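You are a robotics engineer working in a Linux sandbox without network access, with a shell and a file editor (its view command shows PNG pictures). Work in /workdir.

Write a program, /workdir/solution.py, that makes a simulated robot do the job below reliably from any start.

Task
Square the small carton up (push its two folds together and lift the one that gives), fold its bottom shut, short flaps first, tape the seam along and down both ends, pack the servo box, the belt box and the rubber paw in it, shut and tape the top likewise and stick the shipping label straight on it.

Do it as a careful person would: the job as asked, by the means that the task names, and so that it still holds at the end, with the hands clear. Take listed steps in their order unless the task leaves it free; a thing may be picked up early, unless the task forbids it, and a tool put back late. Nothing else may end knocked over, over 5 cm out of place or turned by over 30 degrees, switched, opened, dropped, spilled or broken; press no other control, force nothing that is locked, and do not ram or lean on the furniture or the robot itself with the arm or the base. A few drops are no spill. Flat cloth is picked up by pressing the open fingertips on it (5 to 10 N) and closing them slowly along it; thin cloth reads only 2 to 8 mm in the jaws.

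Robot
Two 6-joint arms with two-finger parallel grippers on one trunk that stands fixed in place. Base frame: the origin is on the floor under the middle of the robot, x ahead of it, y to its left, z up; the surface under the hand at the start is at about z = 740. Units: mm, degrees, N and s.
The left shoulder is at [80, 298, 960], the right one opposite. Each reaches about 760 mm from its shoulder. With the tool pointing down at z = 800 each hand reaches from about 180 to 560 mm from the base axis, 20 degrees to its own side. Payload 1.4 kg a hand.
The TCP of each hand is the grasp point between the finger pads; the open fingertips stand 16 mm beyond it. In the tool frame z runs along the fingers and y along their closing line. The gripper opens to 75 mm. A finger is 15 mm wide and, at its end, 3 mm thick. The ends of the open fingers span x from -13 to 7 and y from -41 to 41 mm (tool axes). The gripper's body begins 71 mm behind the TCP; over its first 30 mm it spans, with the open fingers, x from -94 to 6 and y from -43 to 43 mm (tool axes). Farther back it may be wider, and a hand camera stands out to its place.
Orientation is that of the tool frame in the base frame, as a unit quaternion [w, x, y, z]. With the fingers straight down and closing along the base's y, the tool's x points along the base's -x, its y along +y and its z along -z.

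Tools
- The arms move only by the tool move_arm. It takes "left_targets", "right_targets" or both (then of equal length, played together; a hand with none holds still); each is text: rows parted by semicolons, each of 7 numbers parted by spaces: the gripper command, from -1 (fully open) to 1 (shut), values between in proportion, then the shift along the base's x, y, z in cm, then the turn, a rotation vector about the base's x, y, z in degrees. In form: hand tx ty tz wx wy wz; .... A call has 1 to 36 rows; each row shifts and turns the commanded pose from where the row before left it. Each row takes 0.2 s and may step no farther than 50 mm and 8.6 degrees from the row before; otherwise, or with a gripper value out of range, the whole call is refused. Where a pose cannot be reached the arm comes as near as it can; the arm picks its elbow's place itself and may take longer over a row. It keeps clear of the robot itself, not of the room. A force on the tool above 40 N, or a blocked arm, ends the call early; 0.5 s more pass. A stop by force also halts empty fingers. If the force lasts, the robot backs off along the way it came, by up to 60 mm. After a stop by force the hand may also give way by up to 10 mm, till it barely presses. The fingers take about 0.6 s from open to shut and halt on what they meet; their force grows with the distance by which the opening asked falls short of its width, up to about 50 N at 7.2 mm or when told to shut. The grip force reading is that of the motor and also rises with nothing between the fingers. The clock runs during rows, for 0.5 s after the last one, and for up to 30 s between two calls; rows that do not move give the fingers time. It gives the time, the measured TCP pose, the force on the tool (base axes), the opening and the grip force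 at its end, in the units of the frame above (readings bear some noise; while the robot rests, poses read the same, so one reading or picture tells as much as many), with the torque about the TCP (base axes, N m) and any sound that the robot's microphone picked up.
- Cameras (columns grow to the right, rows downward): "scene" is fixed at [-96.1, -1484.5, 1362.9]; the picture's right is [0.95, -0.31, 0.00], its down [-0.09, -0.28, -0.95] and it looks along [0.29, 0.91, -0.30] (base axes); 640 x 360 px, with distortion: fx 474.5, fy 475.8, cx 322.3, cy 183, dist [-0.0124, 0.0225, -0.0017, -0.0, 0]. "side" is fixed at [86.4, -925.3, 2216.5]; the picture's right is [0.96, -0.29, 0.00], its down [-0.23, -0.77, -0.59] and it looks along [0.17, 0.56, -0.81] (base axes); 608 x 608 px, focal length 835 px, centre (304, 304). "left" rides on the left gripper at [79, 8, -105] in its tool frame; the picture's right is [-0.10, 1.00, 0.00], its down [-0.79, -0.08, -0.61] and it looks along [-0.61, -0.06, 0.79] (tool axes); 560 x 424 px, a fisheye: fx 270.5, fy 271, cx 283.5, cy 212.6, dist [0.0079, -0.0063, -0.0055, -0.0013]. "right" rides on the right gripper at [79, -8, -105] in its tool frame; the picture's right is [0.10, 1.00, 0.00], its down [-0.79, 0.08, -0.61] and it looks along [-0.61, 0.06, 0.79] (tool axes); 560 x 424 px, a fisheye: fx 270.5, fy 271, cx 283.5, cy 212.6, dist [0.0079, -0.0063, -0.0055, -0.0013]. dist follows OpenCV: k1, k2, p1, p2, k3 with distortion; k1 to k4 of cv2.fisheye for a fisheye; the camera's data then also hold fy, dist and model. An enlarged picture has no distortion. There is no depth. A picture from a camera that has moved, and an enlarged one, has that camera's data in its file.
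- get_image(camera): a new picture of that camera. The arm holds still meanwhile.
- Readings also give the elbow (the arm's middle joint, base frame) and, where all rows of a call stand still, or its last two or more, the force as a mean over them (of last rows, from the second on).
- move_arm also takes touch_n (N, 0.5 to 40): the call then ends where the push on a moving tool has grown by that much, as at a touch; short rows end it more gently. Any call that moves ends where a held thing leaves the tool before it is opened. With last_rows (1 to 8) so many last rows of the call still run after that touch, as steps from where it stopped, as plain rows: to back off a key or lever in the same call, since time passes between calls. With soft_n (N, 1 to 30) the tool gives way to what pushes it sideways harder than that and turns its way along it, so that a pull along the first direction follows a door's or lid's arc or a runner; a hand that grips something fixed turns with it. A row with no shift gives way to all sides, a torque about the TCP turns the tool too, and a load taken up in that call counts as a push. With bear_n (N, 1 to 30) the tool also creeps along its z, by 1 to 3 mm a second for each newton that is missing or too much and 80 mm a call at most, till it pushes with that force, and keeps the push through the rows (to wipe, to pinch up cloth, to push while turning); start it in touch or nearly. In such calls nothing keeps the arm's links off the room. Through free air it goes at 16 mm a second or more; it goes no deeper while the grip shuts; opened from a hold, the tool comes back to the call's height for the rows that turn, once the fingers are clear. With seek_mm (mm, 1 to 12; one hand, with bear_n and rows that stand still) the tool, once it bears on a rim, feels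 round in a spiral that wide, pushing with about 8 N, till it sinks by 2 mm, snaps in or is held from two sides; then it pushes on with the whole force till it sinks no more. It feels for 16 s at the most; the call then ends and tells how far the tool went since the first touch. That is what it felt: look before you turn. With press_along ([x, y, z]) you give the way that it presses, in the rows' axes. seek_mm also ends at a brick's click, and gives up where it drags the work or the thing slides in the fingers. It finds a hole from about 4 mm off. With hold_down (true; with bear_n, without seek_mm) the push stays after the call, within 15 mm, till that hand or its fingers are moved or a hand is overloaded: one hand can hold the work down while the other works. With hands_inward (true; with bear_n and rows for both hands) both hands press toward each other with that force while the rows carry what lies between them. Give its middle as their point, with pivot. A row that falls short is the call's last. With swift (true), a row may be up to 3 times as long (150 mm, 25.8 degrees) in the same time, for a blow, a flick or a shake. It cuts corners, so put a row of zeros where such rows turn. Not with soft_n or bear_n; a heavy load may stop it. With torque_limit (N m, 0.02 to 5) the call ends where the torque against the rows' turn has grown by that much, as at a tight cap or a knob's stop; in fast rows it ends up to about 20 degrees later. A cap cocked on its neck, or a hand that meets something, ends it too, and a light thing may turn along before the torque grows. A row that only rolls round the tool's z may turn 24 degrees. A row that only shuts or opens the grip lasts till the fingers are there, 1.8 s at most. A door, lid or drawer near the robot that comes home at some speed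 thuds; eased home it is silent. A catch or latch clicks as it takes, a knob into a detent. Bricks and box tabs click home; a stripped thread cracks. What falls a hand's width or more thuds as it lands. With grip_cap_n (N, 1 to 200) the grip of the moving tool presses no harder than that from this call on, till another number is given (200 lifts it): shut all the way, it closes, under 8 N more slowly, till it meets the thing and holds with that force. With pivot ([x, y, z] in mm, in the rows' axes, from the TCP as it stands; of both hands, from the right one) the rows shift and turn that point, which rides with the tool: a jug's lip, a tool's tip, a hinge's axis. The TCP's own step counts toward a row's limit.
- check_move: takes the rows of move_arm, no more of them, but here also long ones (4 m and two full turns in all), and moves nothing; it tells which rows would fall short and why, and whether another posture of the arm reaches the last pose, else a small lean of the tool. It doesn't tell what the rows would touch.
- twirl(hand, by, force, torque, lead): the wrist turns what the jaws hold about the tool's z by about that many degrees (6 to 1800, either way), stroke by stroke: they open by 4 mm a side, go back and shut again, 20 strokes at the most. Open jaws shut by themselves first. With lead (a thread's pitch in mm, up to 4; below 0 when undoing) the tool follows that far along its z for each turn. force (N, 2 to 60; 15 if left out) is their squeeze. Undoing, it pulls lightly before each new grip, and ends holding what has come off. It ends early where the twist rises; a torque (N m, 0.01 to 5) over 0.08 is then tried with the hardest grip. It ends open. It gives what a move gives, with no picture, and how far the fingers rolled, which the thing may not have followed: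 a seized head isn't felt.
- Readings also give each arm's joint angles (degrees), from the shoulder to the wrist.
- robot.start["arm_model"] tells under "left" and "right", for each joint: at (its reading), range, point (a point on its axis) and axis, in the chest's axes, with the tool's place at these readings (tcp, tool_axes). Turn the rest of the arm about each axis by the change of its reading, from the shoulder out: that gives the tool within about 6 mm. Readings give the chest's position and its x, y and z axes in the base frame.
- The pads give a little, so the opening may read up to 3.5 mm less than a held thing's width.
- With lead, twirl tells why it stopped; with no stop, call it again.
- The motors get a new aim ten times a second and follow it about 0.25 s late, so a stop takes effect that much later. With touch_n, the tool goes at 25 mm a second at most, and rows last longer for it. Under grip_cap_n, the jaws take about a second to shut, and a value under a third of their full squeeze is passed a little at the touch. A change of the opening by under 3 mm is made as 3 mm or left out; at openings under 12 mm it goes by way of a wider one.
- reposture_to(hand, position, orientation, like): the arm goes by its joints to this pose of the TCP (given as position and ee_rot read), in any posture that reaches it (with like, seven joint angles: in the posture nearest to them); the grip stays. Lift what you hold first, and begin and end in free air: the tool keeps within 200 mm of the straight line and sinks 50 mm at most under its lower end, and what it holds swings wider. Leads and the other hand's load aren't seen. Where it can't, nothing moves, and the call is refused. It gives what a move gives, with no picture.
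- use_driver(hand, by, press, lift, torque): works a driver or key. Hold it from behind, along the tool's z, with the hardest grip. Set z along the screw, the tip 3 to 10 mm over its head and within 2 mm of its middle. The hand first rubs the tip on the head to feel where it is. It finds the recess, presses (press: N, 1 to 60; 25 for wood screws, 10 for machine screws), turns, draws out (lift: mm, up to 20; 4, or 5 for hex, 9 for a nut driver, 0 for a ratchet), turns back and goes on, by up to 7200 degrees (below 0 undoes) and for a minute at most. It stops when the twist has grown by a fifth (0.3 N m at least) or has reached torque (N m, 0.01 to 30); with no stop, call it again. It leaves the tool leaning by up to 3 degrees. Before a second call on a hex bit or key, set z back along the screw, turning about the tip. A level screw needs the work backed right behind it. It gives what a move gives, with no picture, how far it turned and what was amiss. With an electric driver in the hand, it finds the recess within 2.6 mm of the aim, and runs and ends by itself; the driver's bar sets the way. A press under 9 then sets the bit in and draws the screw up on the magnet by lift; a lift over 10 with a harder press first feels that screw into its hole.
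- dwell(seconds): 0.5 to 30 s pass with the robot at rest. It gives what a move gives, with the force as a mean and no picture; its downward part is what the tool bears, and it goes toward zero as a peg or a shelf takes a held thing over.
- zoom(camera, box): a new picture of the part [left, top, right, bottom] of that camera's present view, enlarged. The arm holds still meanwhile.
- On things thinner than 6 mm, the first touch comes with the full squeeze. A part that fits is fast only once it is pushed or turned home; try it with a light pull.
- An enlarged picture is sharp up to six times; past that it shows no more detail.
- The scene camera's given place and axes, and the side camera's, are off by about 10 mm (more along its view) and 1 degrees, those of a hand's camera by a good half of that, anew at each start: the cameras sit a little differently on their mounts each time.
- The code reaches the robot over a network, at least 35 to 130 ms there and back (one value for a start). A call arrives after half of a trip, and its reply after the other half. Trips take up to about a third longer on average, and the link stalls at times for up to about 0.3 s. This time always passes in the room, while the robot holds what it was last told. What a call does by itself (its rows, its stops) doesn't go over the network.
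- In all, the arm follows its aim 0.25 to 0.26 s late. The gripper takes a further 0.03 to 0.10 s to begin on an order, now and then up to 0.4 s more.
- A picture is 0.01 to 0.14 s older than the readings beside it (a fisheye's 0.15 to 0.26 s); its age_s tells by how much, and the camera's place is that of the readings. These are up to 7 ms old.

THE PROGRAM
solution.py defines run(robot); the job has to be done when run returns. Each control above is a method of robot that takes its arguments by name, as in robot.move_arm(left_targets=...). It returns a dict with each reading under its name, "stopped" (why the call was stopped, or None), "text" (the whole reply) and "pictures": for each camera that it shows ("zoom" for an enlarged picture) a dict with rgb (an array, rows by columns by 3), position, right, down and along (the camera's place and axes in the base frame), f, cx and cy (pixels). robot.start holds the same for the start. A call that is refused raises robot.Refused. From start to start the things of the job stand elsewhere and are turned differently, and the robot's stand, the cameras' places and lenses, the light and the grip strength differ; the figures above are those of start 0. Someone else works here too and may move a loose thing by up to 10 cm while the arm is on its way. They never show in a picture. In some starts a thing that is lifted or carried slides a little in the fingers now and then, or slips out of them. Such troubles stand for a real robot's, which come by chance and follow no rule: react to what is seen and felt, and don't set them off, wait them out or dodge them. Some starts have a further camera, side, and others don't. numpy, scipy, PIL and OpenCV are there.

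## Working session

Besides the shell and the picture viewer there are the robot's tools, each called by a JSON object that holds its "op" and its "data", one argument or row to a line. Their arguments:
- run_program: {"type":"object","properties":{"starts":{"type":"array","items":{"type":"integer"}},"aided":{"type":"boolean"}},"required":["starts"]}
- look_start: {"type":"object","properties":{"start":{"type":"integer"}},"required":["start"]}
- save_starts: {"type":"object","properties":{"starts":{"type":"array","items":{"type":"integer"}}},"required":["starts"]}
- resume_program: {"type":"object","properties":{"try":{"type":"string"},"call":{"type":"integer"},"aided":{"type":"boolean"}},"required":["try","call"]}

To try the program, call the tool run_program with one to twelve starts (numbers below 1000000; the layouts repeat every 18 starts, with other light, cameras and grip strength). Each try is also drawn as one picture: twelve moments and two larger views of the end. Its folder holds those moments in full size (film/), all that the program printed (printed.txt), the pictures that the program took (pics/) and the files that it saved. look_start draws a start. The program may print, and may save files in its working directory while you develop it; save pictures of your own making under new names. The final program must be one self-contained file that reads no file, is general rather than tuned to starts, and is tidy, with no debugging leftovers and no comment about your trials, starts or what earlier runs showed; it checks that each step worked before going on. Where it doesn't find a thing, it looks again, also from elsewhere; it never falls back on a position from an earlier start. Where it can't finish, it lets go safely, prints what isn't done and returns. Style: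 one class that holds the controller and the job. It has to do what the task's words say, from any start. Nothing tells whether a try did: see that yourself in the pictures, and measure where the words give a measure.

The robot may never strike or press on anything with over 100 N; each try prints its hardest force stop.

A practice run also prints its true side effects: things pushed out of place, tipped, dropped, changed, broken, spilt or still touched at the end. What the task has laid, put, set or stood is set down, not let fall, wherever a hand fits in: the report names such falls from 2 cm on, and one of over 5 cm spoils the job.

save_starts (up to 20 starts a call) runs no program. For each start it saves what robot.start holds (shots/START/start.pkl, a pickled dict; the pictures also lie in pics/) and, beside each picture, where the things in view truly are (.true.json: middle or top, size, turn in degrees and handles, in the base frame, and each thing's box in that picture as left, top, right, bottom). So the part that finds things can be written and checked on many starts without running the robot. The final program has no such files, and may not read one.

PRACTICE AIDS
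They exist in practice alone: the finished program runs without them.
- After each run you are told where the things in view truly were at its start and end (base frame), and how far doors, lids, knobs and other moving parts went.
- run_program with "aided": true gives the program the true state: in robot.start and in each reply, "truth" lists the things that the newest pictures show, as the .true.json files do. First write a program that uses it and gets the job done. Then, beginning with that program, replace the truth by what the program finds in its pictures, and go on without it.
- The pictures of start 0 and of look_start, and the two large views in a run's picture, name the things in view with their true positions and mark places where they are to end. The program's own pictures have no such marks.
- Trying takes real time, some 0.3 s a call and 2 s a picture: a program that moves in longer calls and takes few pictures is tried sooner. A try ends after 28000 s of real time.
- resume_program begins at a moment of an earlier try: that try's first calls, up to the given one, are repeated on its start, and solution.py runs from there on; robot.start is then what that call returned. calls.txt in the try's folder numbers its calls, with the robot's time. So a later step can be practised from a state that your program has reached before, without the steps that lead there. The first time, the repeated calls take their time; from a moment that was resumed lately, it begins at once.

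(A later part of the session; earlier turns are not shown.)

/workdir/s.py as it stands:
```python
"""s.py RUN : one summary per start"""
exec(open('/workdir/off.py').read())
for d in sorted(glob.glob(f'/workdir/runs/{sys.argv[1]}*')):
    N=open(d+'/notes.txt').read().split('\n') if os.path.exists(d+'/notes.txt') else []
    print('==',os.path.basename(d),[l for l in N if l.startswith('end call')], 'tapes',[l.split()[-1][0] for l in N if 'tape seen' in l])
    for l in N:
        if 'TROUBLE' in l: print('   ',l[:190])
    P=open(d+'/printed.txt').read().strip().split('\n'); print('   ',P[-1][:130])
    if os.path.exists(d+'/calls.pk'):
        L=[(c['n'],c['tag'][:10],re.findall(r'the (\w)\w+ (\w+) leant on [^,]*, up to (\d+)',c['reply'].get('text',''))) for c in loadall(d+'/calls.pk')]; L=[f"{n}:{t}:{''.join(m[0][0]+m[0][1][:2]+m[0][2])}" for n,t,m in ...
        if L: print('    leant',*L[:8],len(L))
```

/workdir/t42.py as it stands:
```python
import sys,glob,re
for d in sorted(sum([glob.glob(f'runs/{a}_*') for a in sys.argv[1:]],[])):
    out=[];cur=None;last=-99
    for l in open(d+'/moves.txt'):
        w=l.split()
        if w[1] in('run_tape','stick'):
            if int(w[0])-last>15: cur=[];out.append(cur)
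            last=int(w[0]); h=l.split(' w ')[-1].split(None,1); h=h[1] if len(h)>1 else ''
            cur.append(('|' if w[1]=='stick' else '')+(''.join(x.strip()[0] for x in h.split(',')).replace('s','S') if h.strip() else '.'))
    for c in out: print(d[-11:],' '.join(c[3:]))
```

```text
truly, at the end (base frame, mm): small carton middle [484.0, -23.0, 790.0], turned -46.0 degrees; servo box middle [412.0, -98.0, 759.0], turned 137.0 degrees; small carton inside top [429.0, -76.0, 748.0], turned -46.0 degrees; belt box middle [455.0, -56.0, 760.0], turned 133.0 degrees; rubber paw middle [415.0, -94.0, 792.0], turned 119.0 degrees; shipping label middle [410.0, -99.0, 840.0], turned -135.0 degrees; small carton front top flap middle [457.0, -49.0, 838.0], turned to 90.4 degrees (shut 90.0, open 0.0); small carton left top flap middle [381.0, -23.0, 828.0], turned to 98.5 degrees (shut 90.0, open 0.0); small carton back top flap middle [406.0, -107.0, 838.0], turned to 90.3 degrees (shut 90.0, open 0.0); small carton right top flap middle [481.0, -133.0, 828.0], turned to 99.1 degrees (shut 90.0, open 0.0); small carton left wall middle [354.0, 3.0, 790.0], turned to 87.4 degrees (shut 90.0, open 0.0); small carton back wall middle [378.0, -133.0, 790.0], turned to 92.6 degrees (shut 90.0, open 0.0); red tape gun middle [437.0, -455.0, 769.0], turned -7.0 degrees; small carton left bottom flap middle [381.0, -24.0, 745.0], turned to 89.7 degrees (shut 90.0, open 0.0); small carton front bottom flap middle [457.0, -49.0, 742.0], turned to 90.0 degrees (shut 90.0, open 0.0); small carton right wall middle [509.0, -159.0, 790.0], turned to 87.4 degrees (shut 90.0, open 0.0)
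truly, parts that move: small carton front bottom flap turns from 90 (shut) to 0 (open) degrees: 0 at the start, -20 to 90.6 on the way, 90 at the end; small carton left bottom flap turns from 90 (shut) to 0 (open) degrees: 0 at the start, 0 to 169.5 on the way, 89.7 at the end; small carton back bottom flap turns from 90 (shut) to 0 (open) degrees: 0 at the start, -14.5 to 90.6 on the way, 90 at the end; small carton left wall turns from 90 (shut) to 0 (open) degrees: 2 at the start, 2 to 135 on the way, 87.4 at the end; small carton right bottom flap turns from 90 (shut) to 0 (open) degrees: -0 at the start, -2.3 to 171.1 on the way, 89.7 at the end; small carton back wall turns from 90 (shut) to 0 (open) degrees: 178 at the start, 45 to 178 on the way, 92.6 at the end; small carton right wall turns from 90 (shut) to 0 (open) degrees: 2 at the start, 2 to 135 on the way, 87.4 at the end; small carton left top flap turns from 90 (shut) to 0 (open) degrees: 0 at the start, 0 to 169.2 on the way, 98.5 at the end
The carton is packed, taped and labelled.

start 133: the program ran to its end; ended at 1773 s after 820 calls; force stops 0; side effects: none; picture: runs/097_start133/film.png
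truly, at the start (base frame, mm): servo box middle [396.0, 315.0, 764.0], turned -91.0 degrees; small carton inside top [447.0, -36.0, 818.0], turned -83.0 degrees; belt box middle [475.0, 258.0, 761.0], turned -96.0 degrees; rubber paw middle [391.0, 212.0, 764.0], turned 86.0 degrees; shipping label middle [657.0, 262.0, 815.0], turned -120.0 degrees; small carton left bottom flap middle [403.0, -7.0, 748.0], turned to 0.0 degrees (shut 90.0, open 0.0); small carton front bottom flap middle [404.0, -42.0, 742.0], turned to 0.0 degrees (shut 90.0, open 0.0); order board middle [431.0, 261.0, 744.0], turned -94.0 degrees; small carton back bottom flap middle [423.0, -191.0, 751.0], turned to 0.0 degrees (shut 90.0, open 0.0); small carton left wall middle [485.0, 4.0, 748.0], turned to 2.0 degrees (shut 90.0, open 0.0); small carton right bottom flap middle [431.0, -225.0, 744.0], turned to -0.0 degrees (shut 90.0, open 0.0); small carton back wall middle [508.0, -180.0, 751.0], turned to 178.0 degrees (shut 90.0, open 0.0); small carton left top flap middle [566.0, 14.0, 748.0], turned to 0.0 degrees (shut 90.0, open 0.0); small carton right wall middle [513.0, -215.0, 744.0], turned to 2.0 degrees (shut 90.0, open 0.0); small carton front top flap middle [575.0, -20.0, 742.0], turned to 0.0 degrees (shut 90.0, open 0.0); small carton back top flap middle [594.0, -168.0, 751.0], turned to 0.0 degrees (shut 90.0, open 0.0)
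truly, at the end (base frame, mm): small carton middle [491.0, -21.0, 790.0], turned -47.0 degrees; servo box middle [419.0, -95.0, 759.0], turned 135.0 degrees; small carton inside top [434.0, -73.0, 748.0], turned -47.0 degrees; belt box middle [463.0, -52.0, 760.0], turned -48.0 degrees; rubber paw middle [418.0, -91.0, 792.0], turned -45.0 degrees; shipping label middle [415.0, -102.0, 840.0], turned -137.0 degrees; small carton front top flap middle [463.0, -47.0, 838.0], turned to 90.5 degrees (shut 90.0, open 0.0); small carton left top flap middle [388.0, -20.0, 828.0], turned to 98.8 degrees (shut 90.0, open 0.0); small carton back top flap middle [410.0, -104.0, 838.0], turned to 90.3 degrees (shut 90.0, open 0.0); small carton left wall middle [361.0, 7.0, 790.0], turned to 87.4 degrees (shut 90.0, open 0.0); small carton right top flap middle [486.0, -131.0, 829.0], turned to 97.9 degrees (shut 90.0, open 0.0); small carton back wall middle [382.0, -130.0, 790.0], turned to 92.6 degrees (shut 90.0, open 0.0); red tape gun middle [523.0, -406.0, 769.0], turned -23.0 degrees; small carton left bottom flap middle [388.0, -20.0, 745.0], turned to 89.7 degrees (shut 90.0, open 0.0); small carton front bottom flap middle [463.0, -47.0, 742.0], turned to 90.0 degrees (shut 90.0, open 0.0); small carton right wall middle [512.0, -158.0, 790.0], turned to 87.4 degrees (shut 90.0, open 0.0)
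truly, parts that move: small carton left bottom flap turns from 90 (shut) to 0 (open) degrees: 0 at the start, 0 to 169.5 on the way, 89.7 at the end; small carton front bottom flap turns from 90 (shut) to 0 (open) degrees: 0 at the start, -20 to 90.5 on the way, 90 at the end; small carton back bottom flap turns from 90 (shut) to 0 (open) degrees: 0 at the start, -13.6 to 90.5 on the way, 90 at the end; small carton left wall turns from 90 (shut) to 0 (open) degrees: 2 at the start, 2 to 135 on the way, 87.4 at the end; small carton right bottom flap turns from 90 (shut) to 0 (open) degrees: -0 at the start, -2 to 169.8 on the way, 89.7 at the end; small carton back wall turns from 90 (shut) to 0 (open) degrees: 178 at the start, 45 to 178 on the way, 92.6 at the end; small carton left top flap turns from 90 (shut) to 0 (open) degrees: 0 at the start, 0 to 168.5 on the way, 98.8 at the end; small carton right wall turns from 90 (shut) to 0 (open) degrees: 2 at the start, 2 to 135 on the way, 87.4 at the end
The carton is packed, taped and labelled.

start 134: the program ran to its end; ended at 1865 s after 837 calls; force stops 0; side effects: none; picture: runs/097_start134/film.png
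truly, at the start (base frame, mm): small carton middle [513.0, -3.0, 742.0], turned -103.0 degrees; servo box middle [461.0, 274.0, 764.0], turned 78.0 degrees; small carton inside top [472.0, 6.0, 818.0], turned -103.0 degrees; belt box middle [395.0, 345.0, 761.0], turned 73.0 degrees; rubber paw middle [486.0, 375.0, 764.0], turned -105.0 degrees; shipping label middle [642.0, 326.0, 815.0], turned -92.0 degrees; order board middle [438.0, 334.0, 744.0], turned 75.0 degrees; small carton back bottom flap middle [395.0, -130.0, 751.0], turned to 0.0 degrees (shut 90.0, open 0.0); small carton front bottom flap middle [429.0, 16.0, 742.0], turned to 0.0 degrees (shut 90.0, open 0.0); small carton left bottom flap middle [441.0, 50.0, 748.0], turned to 0.0 degrees (shut 90.0, open 0.0); small carton right bottom flap middle [390.0, -165.0, 744.0], turned to -0.0 degrees (shut 90.0, open 0.0); small carton back wall middle [479.0, -149.0, 751.0], turned to 178.0 degrees (shut 90.0, open 0.0); small carton left wall middle [521.0, 31.0, 748.0], turned to 2.0 degrees (shut 90.0, open 0.0); small carton right wall middle [471.0, -184.0, 744.0], turned to 2.0 degrees (shut 90.0, open 0.0); small carton back top flap middle [563.0, -169.0, 751.0], turned to 0.0 degrees (shut 90.0, open 0.0); small carton front top flap middle [597.0, -23.0, 742.0], turned to 0.0 degrees (shut 90.0, open 0.0)
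truly, at the end (base frame, mm): small carton middle [486.0, -17.0, 790.0], turned -46.0 degrees; servo box middle [411.0, -92.0, 759.0], turned -43.0 degrees; small carton inside top [431.0, -70.0, 748.0], turned -46.0 degrees; rubber paw middle [414.0, -92.0, 792.0], turned 122.0 degrees; shipping label middle [411.0, -88.0, 840.0], turned -135.0 degrees; small carton left top flap middle [383.0, -18.0, 828.0], turned to 98.7 degrees (shut 90.0, open 0.0); small carton front top flap middle [459.0, -43.0, 838.0], turned to 90.4 degrees (shut 90.0, open 0.0); small carton back top flap middle [407.0, -101.0, 838.0], turned to 90.3 degrees (shut 90.0, open 0.0); small carton left wall middle [356.0, 9.0, 790.0], turned to 87.5 degrees (shut 90.0, open 0.0); small carton right top flap middle [483.0, -127.0, 829.0], turned to 98.4 degrees (shut 90.0, open 0.0); small carton back wall middle [379.0, -128.0, 790.0], turned to 92.5 degrees (shut 90.0, open 0.0); small carton left bottom flap middle [383.0, -18.0, 745.0], turned to 89.7 degrees (shut 90.0, open 0.0); red tape gun middle [482.0, -393.0, 769.0], turned -18.0 degrees; small carton front bottom flap middle [459.0, -43.0, 742.0], turned to 90.0 degrees (shut 90.0, open 0.0); small carton back bottom flap middle [407.0, -101.0, 742.0], turned to 90.0 degrees (shut 90.0, open 0.0); small carton right wall middle [510.0, -154.0, 790.0], turned to 87.5 degrees (shut 90.0, open 0.0)
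truly, parts that move: small carton back bottom flap turns from 90 (shut) to 0 (open) degrees: 0 at the start, -14.2 to 90.5 on the way, 90 at the end; small carton front bottom flap turns from 90 (shut) to 0 (open) degrees: 0 at the start, -19.6 to 90.6 on the way, 90 at the end; small carton left bottom flap turns from 90 (shut) to 0 (open) degrees: 0 at the start, 0 to 169.4 on the way, 89.7 at the end; small carton right bottom flap turns from 90 (shut) to 0 (open) degrees: -0 at the start, -2.9 to 169.8 on the way, 89.7 at the end; small carton back wall turns from 90 (shut) to 0 (open) degrees: 178 at the start, 45 to 178 on the way, 92.5 at the end; small carton left wall turns from 90 (shut) to 0 (open) degrees: 2 at the start, 2 to 135 on the way, 87.5 at the end; small carton right wall turns from 90 (shut) to 0 (open) degrees: 2 at the start, 2 to 135 on the way, 87.5 at the end; small carton back top flap turns from 90 (shut) to 0 (open) degrees: 0 at the start, -19.1 to 90.6 on the way, 90.3 at the end
The carton is packed, taped and labelled.

start 135: the program ran to its end; ended at 1833 s after 849 calls; force stops 0; side effects: none; picture: runs/097_start135/film.png
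truly, at the start (base frame, mm): small carton middle [492.0, 29.0, 742.0], turned -93.0 degrees; servo box middle [386.0, 305.0, 764.0], turned -6.0 degrees; small carton inside top [450.0, 30.0, 818.0], turned -93.0 degrees; belt box middle [450.0, 377.0, 761.0], turned -11.0 degrees; rubber paw middle [489.0, 290.0, 764.0], turned 171.0 degrees; shipping label middle [634.0, 329.0, 815.0], turned -93.0 degrees; small carton front bottom flap middle [406.0, 32.0, 742.0], turned to 0.0 degrees (shut 90.0, open 0.0); small carton left bottom flap middle [411.0, 67.0, 748.0], turned to 0.0 degrees (shut 90.0, open 0.0); small carton back bottom flap middle [399.0, -117.0, 751.0], turned to 0.0 degrees (shut 90.0, open 0.0); order board middle [443.0, 334.0, 744.0], turned -9.0 degrees; small carton right bottom flap middle [401.0, -153.0, 744.0], turned to -0.0 degrees (shut 90.0, open 0.0); small carton left wall middle [493.0, 64.0, 748.0], turned to 2.0 degrees (shut 90.0, open 0.0); small carton back wall middle [485.0, -121.0, 751.0], turned to 178.0 degrees (shut 90.0, open 0.0); small carton right wall middle [484.0, -156.0, 744.0], turned to 2.0 degrees (shut 90.0, open 0.0); small carton left top flap middle [576.0, 60.0, 748.0], turned to 0.0 degrees (shut 90.0, open 0.0); small carton front top flap middle [578.0, 25.0, 742.0], turned to 0.0 degrees (shut 90.0, open 0.0)
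truly, at the end (base frame, mm): small carton middle [491.0, -6.0, 790.0], turned -45.0 degrees; servo box middle [422.0, -79.0, 759.0], turned 136.0 degrees; small carton inside top [436.0, -60.0, 748.0], turned -45.0 degrees; belt box middle [464.0, -36.0, 760.0], turned 132.0 degrees; rubber paw middle [422.0, -79.0, 792.0], turned 59.0 degrees; shipping label middle [417.0, -87.0, 840.0], turned -135.0 degrees; small carton front top flap middle [463.0, -33.0, 838.0], turned to 90.5 degrees (shut 90.0, open 0.0); small carton left top flap middle [387.0, -9.0, 828.0], turned to 99.6 degrees (shut 90.0, open 0.0); small carton back top flap middle [413.0, -92.0, 838.0], turned to 90.2 degrees (shut 90.0, open 0.0); small carton right top flap middle [489.0, -116.0, 829.0], turned to 97.3 degrees (shut 90.0, open 0.0); small carton left wall middle [359.0, 17.0, 790.0], turned to 87.4 degrees (shut 90.0, open 0.0); small carton back wall middle [386.0, -119.0, 790.0], turned to 92.6 degrees (shut 90.0, open 0.0); red tape gun middle [529.0, -402.0, 769.0], turned -11.0 degrees; small carton left bottom flap middle [387.0, -9.0, 745.0], turned to 89.7 degrees (shut 90.0, open 0.0); small carton right wall middle [517.0, -142.0, 790.0], turned to 87.4 degrees (shut 90.0, open 0.0); small carton front bottom flap middle [463.0, -33.0, 742.0], turned to 90.0 degrees (shut 90.0, open 0.0)
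truly, parts that move: small carton front bottom flap turns from 90 (shut) to 0 (open) degrees: 0 at the start, -20.6 to 90.6 on the way, 90 at the end; small carton left bottom flap turns from 90 (shut) to 0 (open) degrees: 0 at the start, 0 to 170 on the way, 89.7 at the end; small carton back bottom flap turns from 90 (shut) to 0 (open) degrees: 0 at the start, -14.8 to 90.4 on the way, 90 at the end; small carton right bottom flap turns from 90 (shut) to 0 (open) degrees: -0 at the start, -0.9 to 170.3 on the way, 89.7 at the end; small carton left wall turns from 90 (shut) to 0 (open) degrees: 2 at the start, 2 to 135 on the way, 87.4 at the end; small carton back wall turns from 90 (shut) to 0 (open) degrees: 178 at the start, 45 to 178 on the way, 92.6 at the end; small carton right wall turns from 90 (shut) to 0 (open) degrees: 2 at the start, 2 to 135 on the way, 87.4 at the end; small carton left top flap turns from 90 (shut) to 0 (open) degrees: 0 at the start, 0 to 169.7 on the way, 99.6 at the end
The carton is packed, taped and labelled.

start 136: the program ran to its end; ended at 2398 s after 1119 calls; force stops 0; side effects: none; picture: runs/097_start136/film.png
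truly, at the start (base frame, mm): small carton middle [418.0, -88.0, 742.0], turned -109.0 degrees; servo box middle [379.0, 203.0, 764.0], turned -173.0 degrees; small carton inside top [378.0, -75.0, 818.0], turned -109.0 degrees; belt box middle [332.0, 118.0, 761.0], turned -178.0 degrees; rubber paw middle [275.0, 194.0, 764.0], turned 4.0 degrees; shipping label middle [532.0, 199.0, 815.0], turned -113.0 degrees; order board middle [329.0, 161.0, 744.0], turned -176.0 degrees; small carton front bottom flap middle [336.0, -61.0, 742.0], turned to 0.0 degrees (shut 90.0, open 0.0); small carton left bottom flap middle [351.0, -29.0, 748.0], turned to 0.0 degrees (shut 90.0, open 0.0); small carton back bottom flap middle [289.0, -203.0, 751.0], turned to 0.0 degrees (shut 90.0, open 0.0); small carton left wall middle [430.0, -55.0, 748.0], turned to 2.0 degrees (shut 90.0, open 0.0); small carton right bottom flap middle [281.0, -237.0, 744.0], turned to -0.0 degrees (shut 90.0, open 0.0); label feeder middle [556.0, 189.0, 777.0], turned -113.0 degrees; small carton back wall middle [371.0, -230.0, 751.0], turned to 178.0 degrees (shut 90.0, open 0.0); small carton right wall middle [360.0, -264.0, 744.0], turned to 2.0 degrees (shut 90.0, open 0.0); small carton left top flap middle [508.0, -81.0, 748.0], turned to 0.0 degrees (shut 90.0, open 0.0)
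truly, at the end (base frame, mm): small carton middle [482.0, -37.0, 790.0], turned -48.0 degrees; servo box middle [413.0, -108.0, 759.0], turned -46.0 degrees; small carton inside top [425.0, -88.0, 748.0], turned -48.0 degrees; belt box middle [462.0, -69.0, 759.0], turned -47.0 degrees; rubber paw middle [414.0, -106.0, 792.0], turned -129.0 degrees; shipping label middle [407.0, -112.0, 840.0], turned -137.0 degrees; small carton left top flap middle [379.0, -34.0, 828.0], turned to 98.8 degrees (shut 90.0, open 0.0); small carton front top flap middle [454.0, -62.0, 838.0], turned to 90.5 degrees (shut 90.0, open 0.0); small carton back top flap middle [400.0, -118.0, 838.0], turned to 90.2 degrees (shut 90.0, open 0.0); small carton left wall middle [353.0, -7.0, 790.0], turned to 87.4 degrees (shut 90.0, open 0.0); small carton right top flap middle [475.0, -147.0, 831.0], turned to 94.6 degrees (shut 90.0, open 0.0); small carton back wall middle [372.0, -144.0, 790.0], turned to 92.6 degrees (shut 90.0, open 0.0); red tape gun middle [432.0, -454.0, 769.0], turned 15.0 degrees; small carton left bottom flap middle [379.0, -34.0, 748.0], turned to 93.4 degrees (shut 90.0, open 0.0); small carton front bottom flap middle [454.0, -62.0, 742.0], turned to 90.0 degrees (shut 90.0, open 0.0); small carton back bottom flap middle [400.0, -118.0, 742.0], turned to 90.0 degrees (shut 90.0, open 0.0)
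truly, parts that move: small carton front bottom flap turns from 90 (shut) to 0 (open) degrees: 0 at the start, -20.6 to 90.6 on the way, 90 at the end; small carton left bottom flap turns from 90 (shut) to 0 (open) degrees: 0 at the start, 0 to 169.9 on the way, 93.4 at the end; small carton back bottom flap turns from 90 (shut) to 0 (open) degrees: 0 at the start, -13.1 to 90.5 on the way, 90 at the end; small carton left wall turns from 90 (shut) to 0 (open) degrees: 2 at the start, 2 to 135.1 on the way, 87.4 at the end; small carton right bottom flap turns from 90 (shut) to 0 (open) degrees: -0 at the start, -1.8 to 170.4 on the way, 89.7 at the end; small carton back wall turns from 90 (shut) to 0 (open) degrees: 178 at the start, 45 to 178 on the way, 92.6 at the end; small carton right wall turns from 90 (shut) to 0 (open) degrees: 2 at the start, 2 to 135.1 on the way, 87.4 at the end; small carton left top flap turns from 90 (shut) to 0 (open) degrees: 0 at the start, -1.9 to 169.7 on the way, 98.8 at the end
The carton is packed, taped and labelled.

start 137: the program ran to its end; ended at 1834 s after 843 calls; force stops 0; side effects: none; picture: runs/097_start137/film.png
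truly, at the start (base frame, mm): small carton middle [446.0, -114.0, 742.0], turned -115.0 degrees; servo box middle [414.0, 139.0, 764.0], turned 98.0 degrees; small carton inside top [408.0, -96.0, 818.0], turned -115.0 degrees; belt box middle [328.0, 183.0, 761.0], turned 93.0 degrees; rubber paw middle [403.0, 242.0, 764.0], turned -85.0 degrees; shipping label middle [560.0, 187.0, 815.0], turned -85.0 degrees; order board middle [372.0, 187.0, 744.0], turned 95.0 degrees; small carton front bottom flap middle [368.0, -77.0, 742.0], turned to 0.0 degrees (shut 90.0, open 0.0); small carton left bottom flap middle [387.0, -47.0, 748.0], turned to 0.0 degrees (shut 90.0, open 0.0); small carton back bottom flap middle [304.0, -213.0, 751.0], turned to 0.0 degrees (shut 90.0, open 0.0); small carton left wall middle [461.0, -82.0, 748.0], turned to 2.0 degrees (shut 90.0, open 0.0); small carton back wall middle [382.0, -250.0, 751.0], turned to 178.0 degrees (shut 90.0, open 0.0); small carton right bottom flap middle [292.0, -246.0, 744.0], turned to -0.0 degrees (shut 90.0, open 0.0); small carton right wall middle [367.0, -282.0, 744.0], turned to 2.0 degrees (shut 90.0, open 0.0); small carton left top flap middle [536.0, -118.0, 748.0], turned to 0.0 degrees (shut 90.0, open 0.0); small carton front top flap middle [524.0, -151.0, 742.0], turned to 0.0 degrees (shut 90.0, open 0.0)
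truly, at the end (base frame, mm): small carton middle [491.0, -33.0, 790.0], turned -46.0 degrees; small carton inside top [436.0, -87.0, 748.0], turned -46.0 degrees; belt box middle [465.0, -62.0, 760.0], turned -45.0 degrees; shipping label middle [417.0, -112.0, 840.0], turned -136.0 degrees; small carton left top flap middle [387.0, -35.0, 828.0], turned to 99.2 degrees (shut 90.0, open 0.0); small carton front top flap middle [463.0, -60.0, 838.0], turned to 90.3 degrees (shut 90.0, open 0.0); small carton back top flap middle [413.0, -119.0, 838.0], turned to 90.2 degrees (shut 90.0, open 0.0); small carton left wall middle [360.0, -10.0, 790.0], turned to 87.4 degrees (shut 90.0, open 0.0); small carton right top flap middle [489.0, -143.0, 829.0], turned to 97.1 degrees (shut 90.0, open 0.0); small carton back wall middle [386.0, -145.0, 790.0], turned to 92.6 degrees (shut 90.0, open 0.0); red tape gun middle [451.0, -444.0, 769.0], turned 1.0 degrees; small carton left bottom flap middle [388.0, -36.0, 745.0], turned to 89.7 degrees (shut 90.0, open 0.0); small carton front bottom flap middle [463.0, -60.0, 742.0], turned to 90.0 degrees (shut 90.0, open 0.0); small carton back bottom flap middle [413.0, -119.0, 742.0], turned to 90.0 degrees (shut 90.0, open 0.0); small carton right wall middle [516.0, -169.0, 790.0], turned to 87.4 degrees (shut 90.0, open 0.0); small carton right bottom flap middle [489.0, -143.0, 745.0], turned to 89.7 degrees (shut 90.0, open 0.0)
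truly, parts that move: small carton front bottom flap turns from 90 (shut) to 0 (open) degrees: 0 at the start, -20.8 to 90.6 on the way, 90 at the end; small carton left bottom flap turns from 90 (shut) to 0 (open) degrees: 0 at the start, 0 to 169.2 on the way, 89.7 at the end; small carton back bottom flap turns from 90 (shut) to 0 (open) degrees: 0 at the start, -14.7 to 90.5 on the way, 90 at the end; small carton left wall turns from 90 (shut) to 0 (open) degrees: 2 at the start, 2 to 135 on the way, 87.4 at the end; small carton back wall turns from 90 (shut) to 0 (open) degrees: 178 at the start, 45 to 178 on the way, 92.6 at the end; small carton right bottom flap turns from 90 (shut) to 0 (open) degrees: -0 at the start, -3 to 170.3 on the way, 89.7 at the end; small carton right wall turns from 90 (shut) to 0 (open) degrees: 2 at the start, 2 to 135 on the way, 87.4 at the end; small carton left top flap turns from 90 (shut) to 0 (open) degrees: 0 at the start, 0 to 169.5 on the way, 99.2 at the end
The carton is packed, taped and labelled.

start 138: the program ran to its end; ended at 1822 s after 861 calls; force stops 0; side effects: none; picture: runs/097_start138/film.png
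truly, at the start (base frame, mm): small carton middle [504.0, -74.0, 742.0], turned -90.0 degrees; servo box middle [426.0, 326.0, 764.0], turned -92.0 degrees; small carton inside top [462.0, -74.0, 818.0], turned -90.0 degrees; belt box middle [503.0, 267.0, 761.0], turned -97.0 degrees; rubber paw middle [419.0, 222.0, 764.0], turned 85.0 degrees; shipping label middle [645.0, 190.0, 815.0], turned -92.0 degrees; small carton left bottom flap middle [422.0, -39.0, 748.0], turned to 0.0 degrees (shut 90.0, open 0.0); small carton front bottom flap middle [418.0, -74.0, 742.0], turned to 0.0 degrees (shut 90.0, open 0.0); shop rag middle [133.0, 772.0, 961.0], its own corners [[243.0, 658.0, 961.0], [249.0, 876.0, 961.0], [29.0, 882.0, 961.0], [23.0, 664.0, 961.0]], 100% lying open; small carton back bottom flap middle [417.0, -224.0, 751.0], turned to 0.0 degrees (shut 90.0, open 0.0); small carton left wall middle [504.0, -39.0, 748.0], turned to 2.0 degrees (shut 90.0, open 0.0); top tool chest drawer middle [-50.0, 617.0, 872.0], slid to 0.0 (shut 0.0, open 375.0); small carton back wall middle [504.0, -224.0, 751.0], turned to 178.0 degrees (shut 90.0, open 0.0); small carton left top flap middle [587.0, -39.0, 748.0], turned to 0.0 degrees (shut 90.0, open 0.0); small carton front top flap middle [590.0, -74.0, 742.0], turned to 0.0 degrees (shut 90.0, open 0.0); second tool chest drawer middle [-50.0, 617.0, 779.0], slid to 0.0 (shut 0.0, open 375.0)
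truly, at the end (base frame, mm): small carton middle [490.0, -20.0, 790.0], turned -47.0 degrees; servo box middle [419.0, -93.0, 759.0], turned -45.0 degrees; small carton inside top [434.0, -72.0, 748.0], turned -47.0 degrees; belt box middle [468.0, -54.0, 760.0], turned 134.0 degrees; rubber paw middle [424.0, -87.0, 792.0], turned -49.0 degrees; shipping label middle [416.0, -97.0, 840.0], turned -136.0 degrees; small carton left top flap middle [387.0, -20.0, 828.0], turned to 98.5 degrees (shut 90.0, open 0.0); small carton front top flap middle [462.0, -46.0, 838.0], turned to 89.8 degrees (shut 90.0, open 0.0); small carton back top flap middle [411.0, -104.0, 838.0], turned to 90.2 degrees (shut 90.0, open 0.0); small carton left wall middle [360.0, 7.0, 790.0], turned to 87.4 degrees (shut 90.0, open 0.0); small carton right top flap middle [486.0, -130.0, 830.0], turned to 95.9 degrees (shut 90.0, open 0.0); small carton back wall middle [383.0, -130.0, 790.0], turned to 92.6 degrees (shut 90.0, open 0.0); small carton left bottom flap middle [387.0, -20.0, 745.0], turned to 89.7 degrees (shut 90.0, open 0.0); small carton front bottom flap middle [462.0, -46.0, 742.0], turned to 90.0 degrees (shut 90.0, open 0.0); red tape gun middle [514.0, -421.0, 769.0], turned -7.0 degrees; small carton back bottom flap middle [411.0, -104.0, 742.0], turned to 90.0 degrees (shut 90.0, open 0.0)
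truly, parts that move: small carton left bottom flap turns from 90 (shut) to 0 (open) degrees: 0 at the start, 0 to 169.1 on the way, 89.7 at the end; small carton front bottom flap turns from 90 (shut) to 0 (open) degrees: 0 at the start, -20.6 to 90.6 on the way, 90 at the end; small carton back bottom flap turns from 90 (shut) to 0 (open) degrees: 0 at the start, -13.5 to 90.5 on the way, 90 at the end; small carton left wall turns from 90 (shut) to 0 (open) degrees: 2 at the start, 2 to 135 on the way, 87.4 at the end; top tool chest drawer slides from 0 (shut) to 375 (open) mm: 0 at the start, 0 to 0 on the way, 0 at the end; small carton back wall turns from 90 (shut) to 0 (open) degrees: 178 at the start, 45 to 178 on the way, 92.6 at the end; small carton left top flap turns from 90 (shut) to 0 (open) degrees: 0 at the start, 0 to 169.5 on the way, 98.5 at the end; small carton front top flap turns from 90 (shut) to 0 (open) degrees: 0 at the start, -13.8 to 89.9 on the way, 89.8 at the end
The carton is packed, taped and labelled.

start 139: the program ran to its end; ended at 1967 s after 832 calls; force stops 0; side effects: none; picture: runs/097_start139/film.png
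truly, at the start (base frame, mm): small carton middle [450.0, -66.0, 742.0], turned -80.0 degrees; servo box middle [404.0, 185.0, 764.0], turned 78.0 degrees; small carton inside top [408.0, -73.0, 818.0], turned -80.0 degrees; belt box middle [338.0, 256.0, 761.0], turned 73.0 degrees; rubber paw middle [429.0, 286.0, 764.0], turned -105.0 degrees; shipping label middle [559.0, 215.0, 815.0], turned -64.0 degrees; order board middle [381.0, 245.0, 744.0], turned 75.0 degrees; small carton left bottom flap middle [363.0, -45.0, 748.0], turned to 0.0 degrees (shut 90.0, open 0.0); small carton front bottom flap middle [365.0, -81.0, 742.0], turned to 0.0 degrees (shut 90.0, open 0.0); small carton back bottom flap middle [391.0, -228.0, 751.0], turned to 0.0 degrees (shut 90.0, open 0.0); small carton left wall middle [444.0, -31.0, 748.0], turned to 2.0 degrees (shut 90.0, open 0.0); small carton right bottom flap middle [401.0, -262.0, 744.0], turned to -0.0 degrees (shut 90.0, open 0.0); small carton back wall middle [476.0, -214.0, 751.0], turned to 178.0 degrees (shut 90.0, open 0.0); label feeder middle [582.0, 226.0, 777.0], turned -64.0 degrees; small carton right wall middle [482.0, -248.0, 744.0], turned to 2.0 degrees (shut 90.0, open 0.0); small carton left top flap middle [525.0, -17.0, 748.0], turned to 0.0 degrees (shut 90.0, open 0.0)
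truly, at the end (base frame, mm): small carton middle [490.0, 15.0, 790.0], turned -41.0 degrees; servo box middle [425.0, -65.0, 759.0], turned 141.0 degrees; small carton inside top [440.0, -43.0, 748.0], turned -41.0 degrees; belt box middle [466.0, -17.0, 760.0], turned 136.0 degrees; rubber paw middle [427.0, -62.0, 792.0], turned -68.0 degrees; shipping label middle [417.0, -69.0, 840.0], turned -129.0 degrees; small carton back top flap middle [420.0, -77.0, 838.0], turned to 90.2 degrees (shut 90.0, open 0.0); small carton left top flap middle [387.0, 4.0, 828.0], turned to 99.6 degrees (shut 90.0, open 0.0); small carton front top flap middle [465.0, -14.0, 838.0], turned to 90.3 degrees (shut 90.0, open 0.0); small carton back wall middle [395.0, -106.0, 790.0], turned to 92.6 degrees (shut 90.0, open 0.0); small carton right top flap middle [498.0, -95.0, 830.0], turned to 96.2 degrees (shut 90.0, open 0.0); small carton left wall middle [358.0, 28.0, 790.0], turned to 87.4 degrees (shut 90.0, open 0.0); red tape gun middle [458.0, -442.0, 769.0], turned 14.0 degrees; small carton back bottom flap middle [420.0, -77.0, 742.0], turned to 90.0 degrees (shut 90.0, open 0.0); small carton left bottom flap middle [388.0, 4.0, 745.0], turned to 89.7 degrees (shut 90.0, open 0.0); small carton right wall middle [527.0, -118.0, 790.0], turned to 87.4 degrees (shut 90.0, open 0.0)
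truly, parts that move: small carton left bottom flap turns from 90 (shut) to 0 (open) degrees: 0 at the start, 0 to 170 on the way, 89.7 at the end; small carton front bottom flap turns from 90 (shut) to 0 (open) degrees: 0 at the start, -20.6 to 90.6 on the way, 90 at the end; small carton back bottom flap turns from 90 (shut) to 0 (open) degrees: 0 at the start, -13.4 to 90.5 on the way, 90 at the end; small carton left wall turns from 90 (shut) to 0 (open) degrees: 2 at the start, 2 to 135 on the way, 87.4 at the end; small carton right bottom flap turns from 90 (shut) to 0 (open) degrees: -0 at the start, -0.4 to 169.4 on the way, 89.7 at the end; small carton back wall turns from 90 (shut) to 0 (open) degrees: 178 at the start, 45 to 178 on the way, 92.6 at the end; small carton right wall turns from 90 (shut) to 0 (open) degrees: 2 at the start, 2 to 135 on the way, 87.4 at the end; small carton left top flap turns from 90 (shut) to 0 (open) degrees: 0 at the start, 0 to 167.6 on the way, 99.6 at the end
The carton is packed, taped and labelled.
```

```bash
cd /workdir && python3 s.py 097; python3 t42.py 097 2>&1 | cut -c1-220
```

```text
== 097_start130 ['end call 900 t 1984.9 cpu 224'] tapes ['T', 'T']
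    396   TROUBLE a move ended early: right hand out of reach, approached as far as the arm can: row 1 (row 1: the arm can't take that pose from this posture; short by  ['lay_gun', 'grip', 'run_
    412   TROUBLE a move ended early: right hand out of reach, approached as far as the arm can: row 30 (row 30: joint 4 at its end (1 is at the shoulder); short by 4.0 ['travel', 'follow', 'run
    798   TROUBLE a move ended early: right hand out of reach, approached as far as the arm can: row 1 (row 1: the arm can't take that pose from this posture; short by  ['lay_gun', 'grip', 'run_
    816   TROUBLE a move ended early: right hand out of reach, approached as far as the arm can: row 32 (row 32: joint 4 at its end (1 is at the shoulder); short by 3.0 ['travel', 'follow', 'run
    The carton is packed, taped and labelled.
== 097_start131 ['end call 815 t 1820.8 cpu 294'] tapes ['T', 'T']
    The carton is packed, taped and labelled.
== 097_start132 ['end call 822 t 1820.0 cpu 276'] tapes ['T', 'T']
    The carton is packed, taped and labelled.
== 097_start133 ['end call 820 t 1767.3 cpu 231'] tapes ['T', 'T']
    The carton is packed, taped and labelled.
== 097_start134 ['end call 837 t 1862.3 cpu 293'] tapes ['T', 'T']
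    The carton is packed, taped and labelled.
== 097_start135 ['end call 849 t 1828.1 cpu 222'] tapes ['T', 'T']
    The carton is packed, taped and labelled.
    leant 460:pack the s:lfo4 1
== 097_start136 ['end call 1119 t 2395.4 cpu 290'] tapes ['T', 'F', 'F', 'F', 'T']
    The carton is packed, taped and labelled.
== 097_start137 ['end call 843 t 1831.2 cpu 246'] tapes ['T', 'T']
    The carton is packed, taped and labelled.
    leant 471:pack the s:lfo5 1
== 097_start138 ['end call 861 t 1819.7 cpu 239'] tapes ['T', 'T']
    The carton is packed, taped and labelled.
== 097_start139 ['end call 832 t 1964.5 cpu 467'] tapes ['T', 'T']
    The carton is packed, taped and labelled.
97_start130 |. |r . r r r . . . r r r rr r r r r . . . . |. |r . r . S . .
97_start130 |. |r . r . . . . r r r r rr r r r r . . . . |. |r . r . . S . .
97_start131 |. |r . r . . . . r r r r r r r . r . . . . |. |r . r . S . .
97_start131 |. |r . r . . . . r r r r r r r r r . . . . |. |. |r . r Sr . S
97_start132 |. |r . r . . . . r . r r rr rr r r r . . . . |. |r r r . . S . .
97_start132 |. |r . r . . . . r . rr r r r r r r . . . . |. |r . r . . S . .
97_start133 |. |r . r . r . . r r r r rr r r r r . . . . |. |r . r . . S . .
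97_start133 |. |r . r . . . . r r r r r r r r r . . . . |. |r r r . . S . .
97_start134 |. |r . r . . . . r r r r rr r r r r . . . . |. |r r r . . S . .
97_start134 |. |r . r . . . . r r r r r r r r r . . . . |. |r r r . . S . .
97_start135 |. |r . r . . . . r r r r rr r r r r . . . . |. |r . r . S . .
97_start135 |. |r . r . . . . r r r r r r r r r . . . . |. |r . rSr . . S . .
97_start136 |. |r . r . . . . r r r r rr r r r r . . . . |. |r . r . . S . .
97_start136 |. |r . r . . . . r r r r r r r r r . . . . |. |r r r . . S . .
97_start136 |. |r . r . . . . r r r r r r r r r . . . . |. |r . r . . S . .
97_start136 |. |r . r . . . . r r r r r r r r r . . . . |. |r . r . . S . .
97_start136 |. |r . r . . . . r r r r r rr r r r . . . . |. |r . r . . S . .
97_start137 |. |r . r . . . . r r r r r r r r r . . . . |. |r . r . S . .
97_start137 |. |r . . r . . . r r r r r r r r r . . . . |. |r . rSr . . S . .
97_start138 |. |r . r . . . . r r r r rr r r r r . . . . |r r r . . S . .
97_start138 |. |r . r . . . . r r r r r r r r r . . . . |. |r r r . . S . .
97_start139 |. |r . r . r . . r r r r r r r r r . . . . |. |r . r . . S . .
97_start139 |. |r . r . . . . r r r r rr r r r r . . . . |. |r . rSr . S . .
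```

```bash
cd /workdir && ls && ls runs 2>/dev/null | tail -15; ls -d */ | head -30
```

```text
c.py
dev.py
devx.py
dry.py
dryx.py
e.py
e1.py
e2.py
e3.py
e4.py
e5.py
e6.py
e7.py
e8.py
e9.py
g1.py
g2.py
g3.py
g4.py
g5.py
g6.py
geo.py
lib.py
m.sh
mk.py
mont.py
n.sh
off.py
old
pics
runs
s.py
shots
solution.py
src
start0
sub.py
sub_a.py
t1.py
t10.py
t11.py
t12.py
t13.py
t14.py
t15.py
t16.py
t17.py
t18.py
t19.py
t2.py
t20.py
t21.py
t22.py
t23.py
t24.py
t25.py
t26.py
t27.py
t28.py
t29.py
t3.py
t30.py
t31.py
t32.py
t33.py
t34.py
t4.py
t40.py
t41.py
t42.py
t43.py
t44.py
t45.py
t46.py
t47.py
t48.py
t49.py
t5.py
t50.py
t51.py
t52.py
t53.py
t54.py
t55.py
t56.py
t57.py
t58.py
t6.py
t7.py
t8.py
t9.py
top.py
txt.py
v
x1.py
x2.py
x3.py
x4.py
x5.py
x6.py
x7.py
094_start121
095_start100
095_start121
096_start100
096_start121
097_start130
097_start131
097_start132
097_start133
097_start134
097_start135
097_start136
097_start137
097_start138
097_start139
old/
pics/
runs/
shots/
src/
start0/
v/
```

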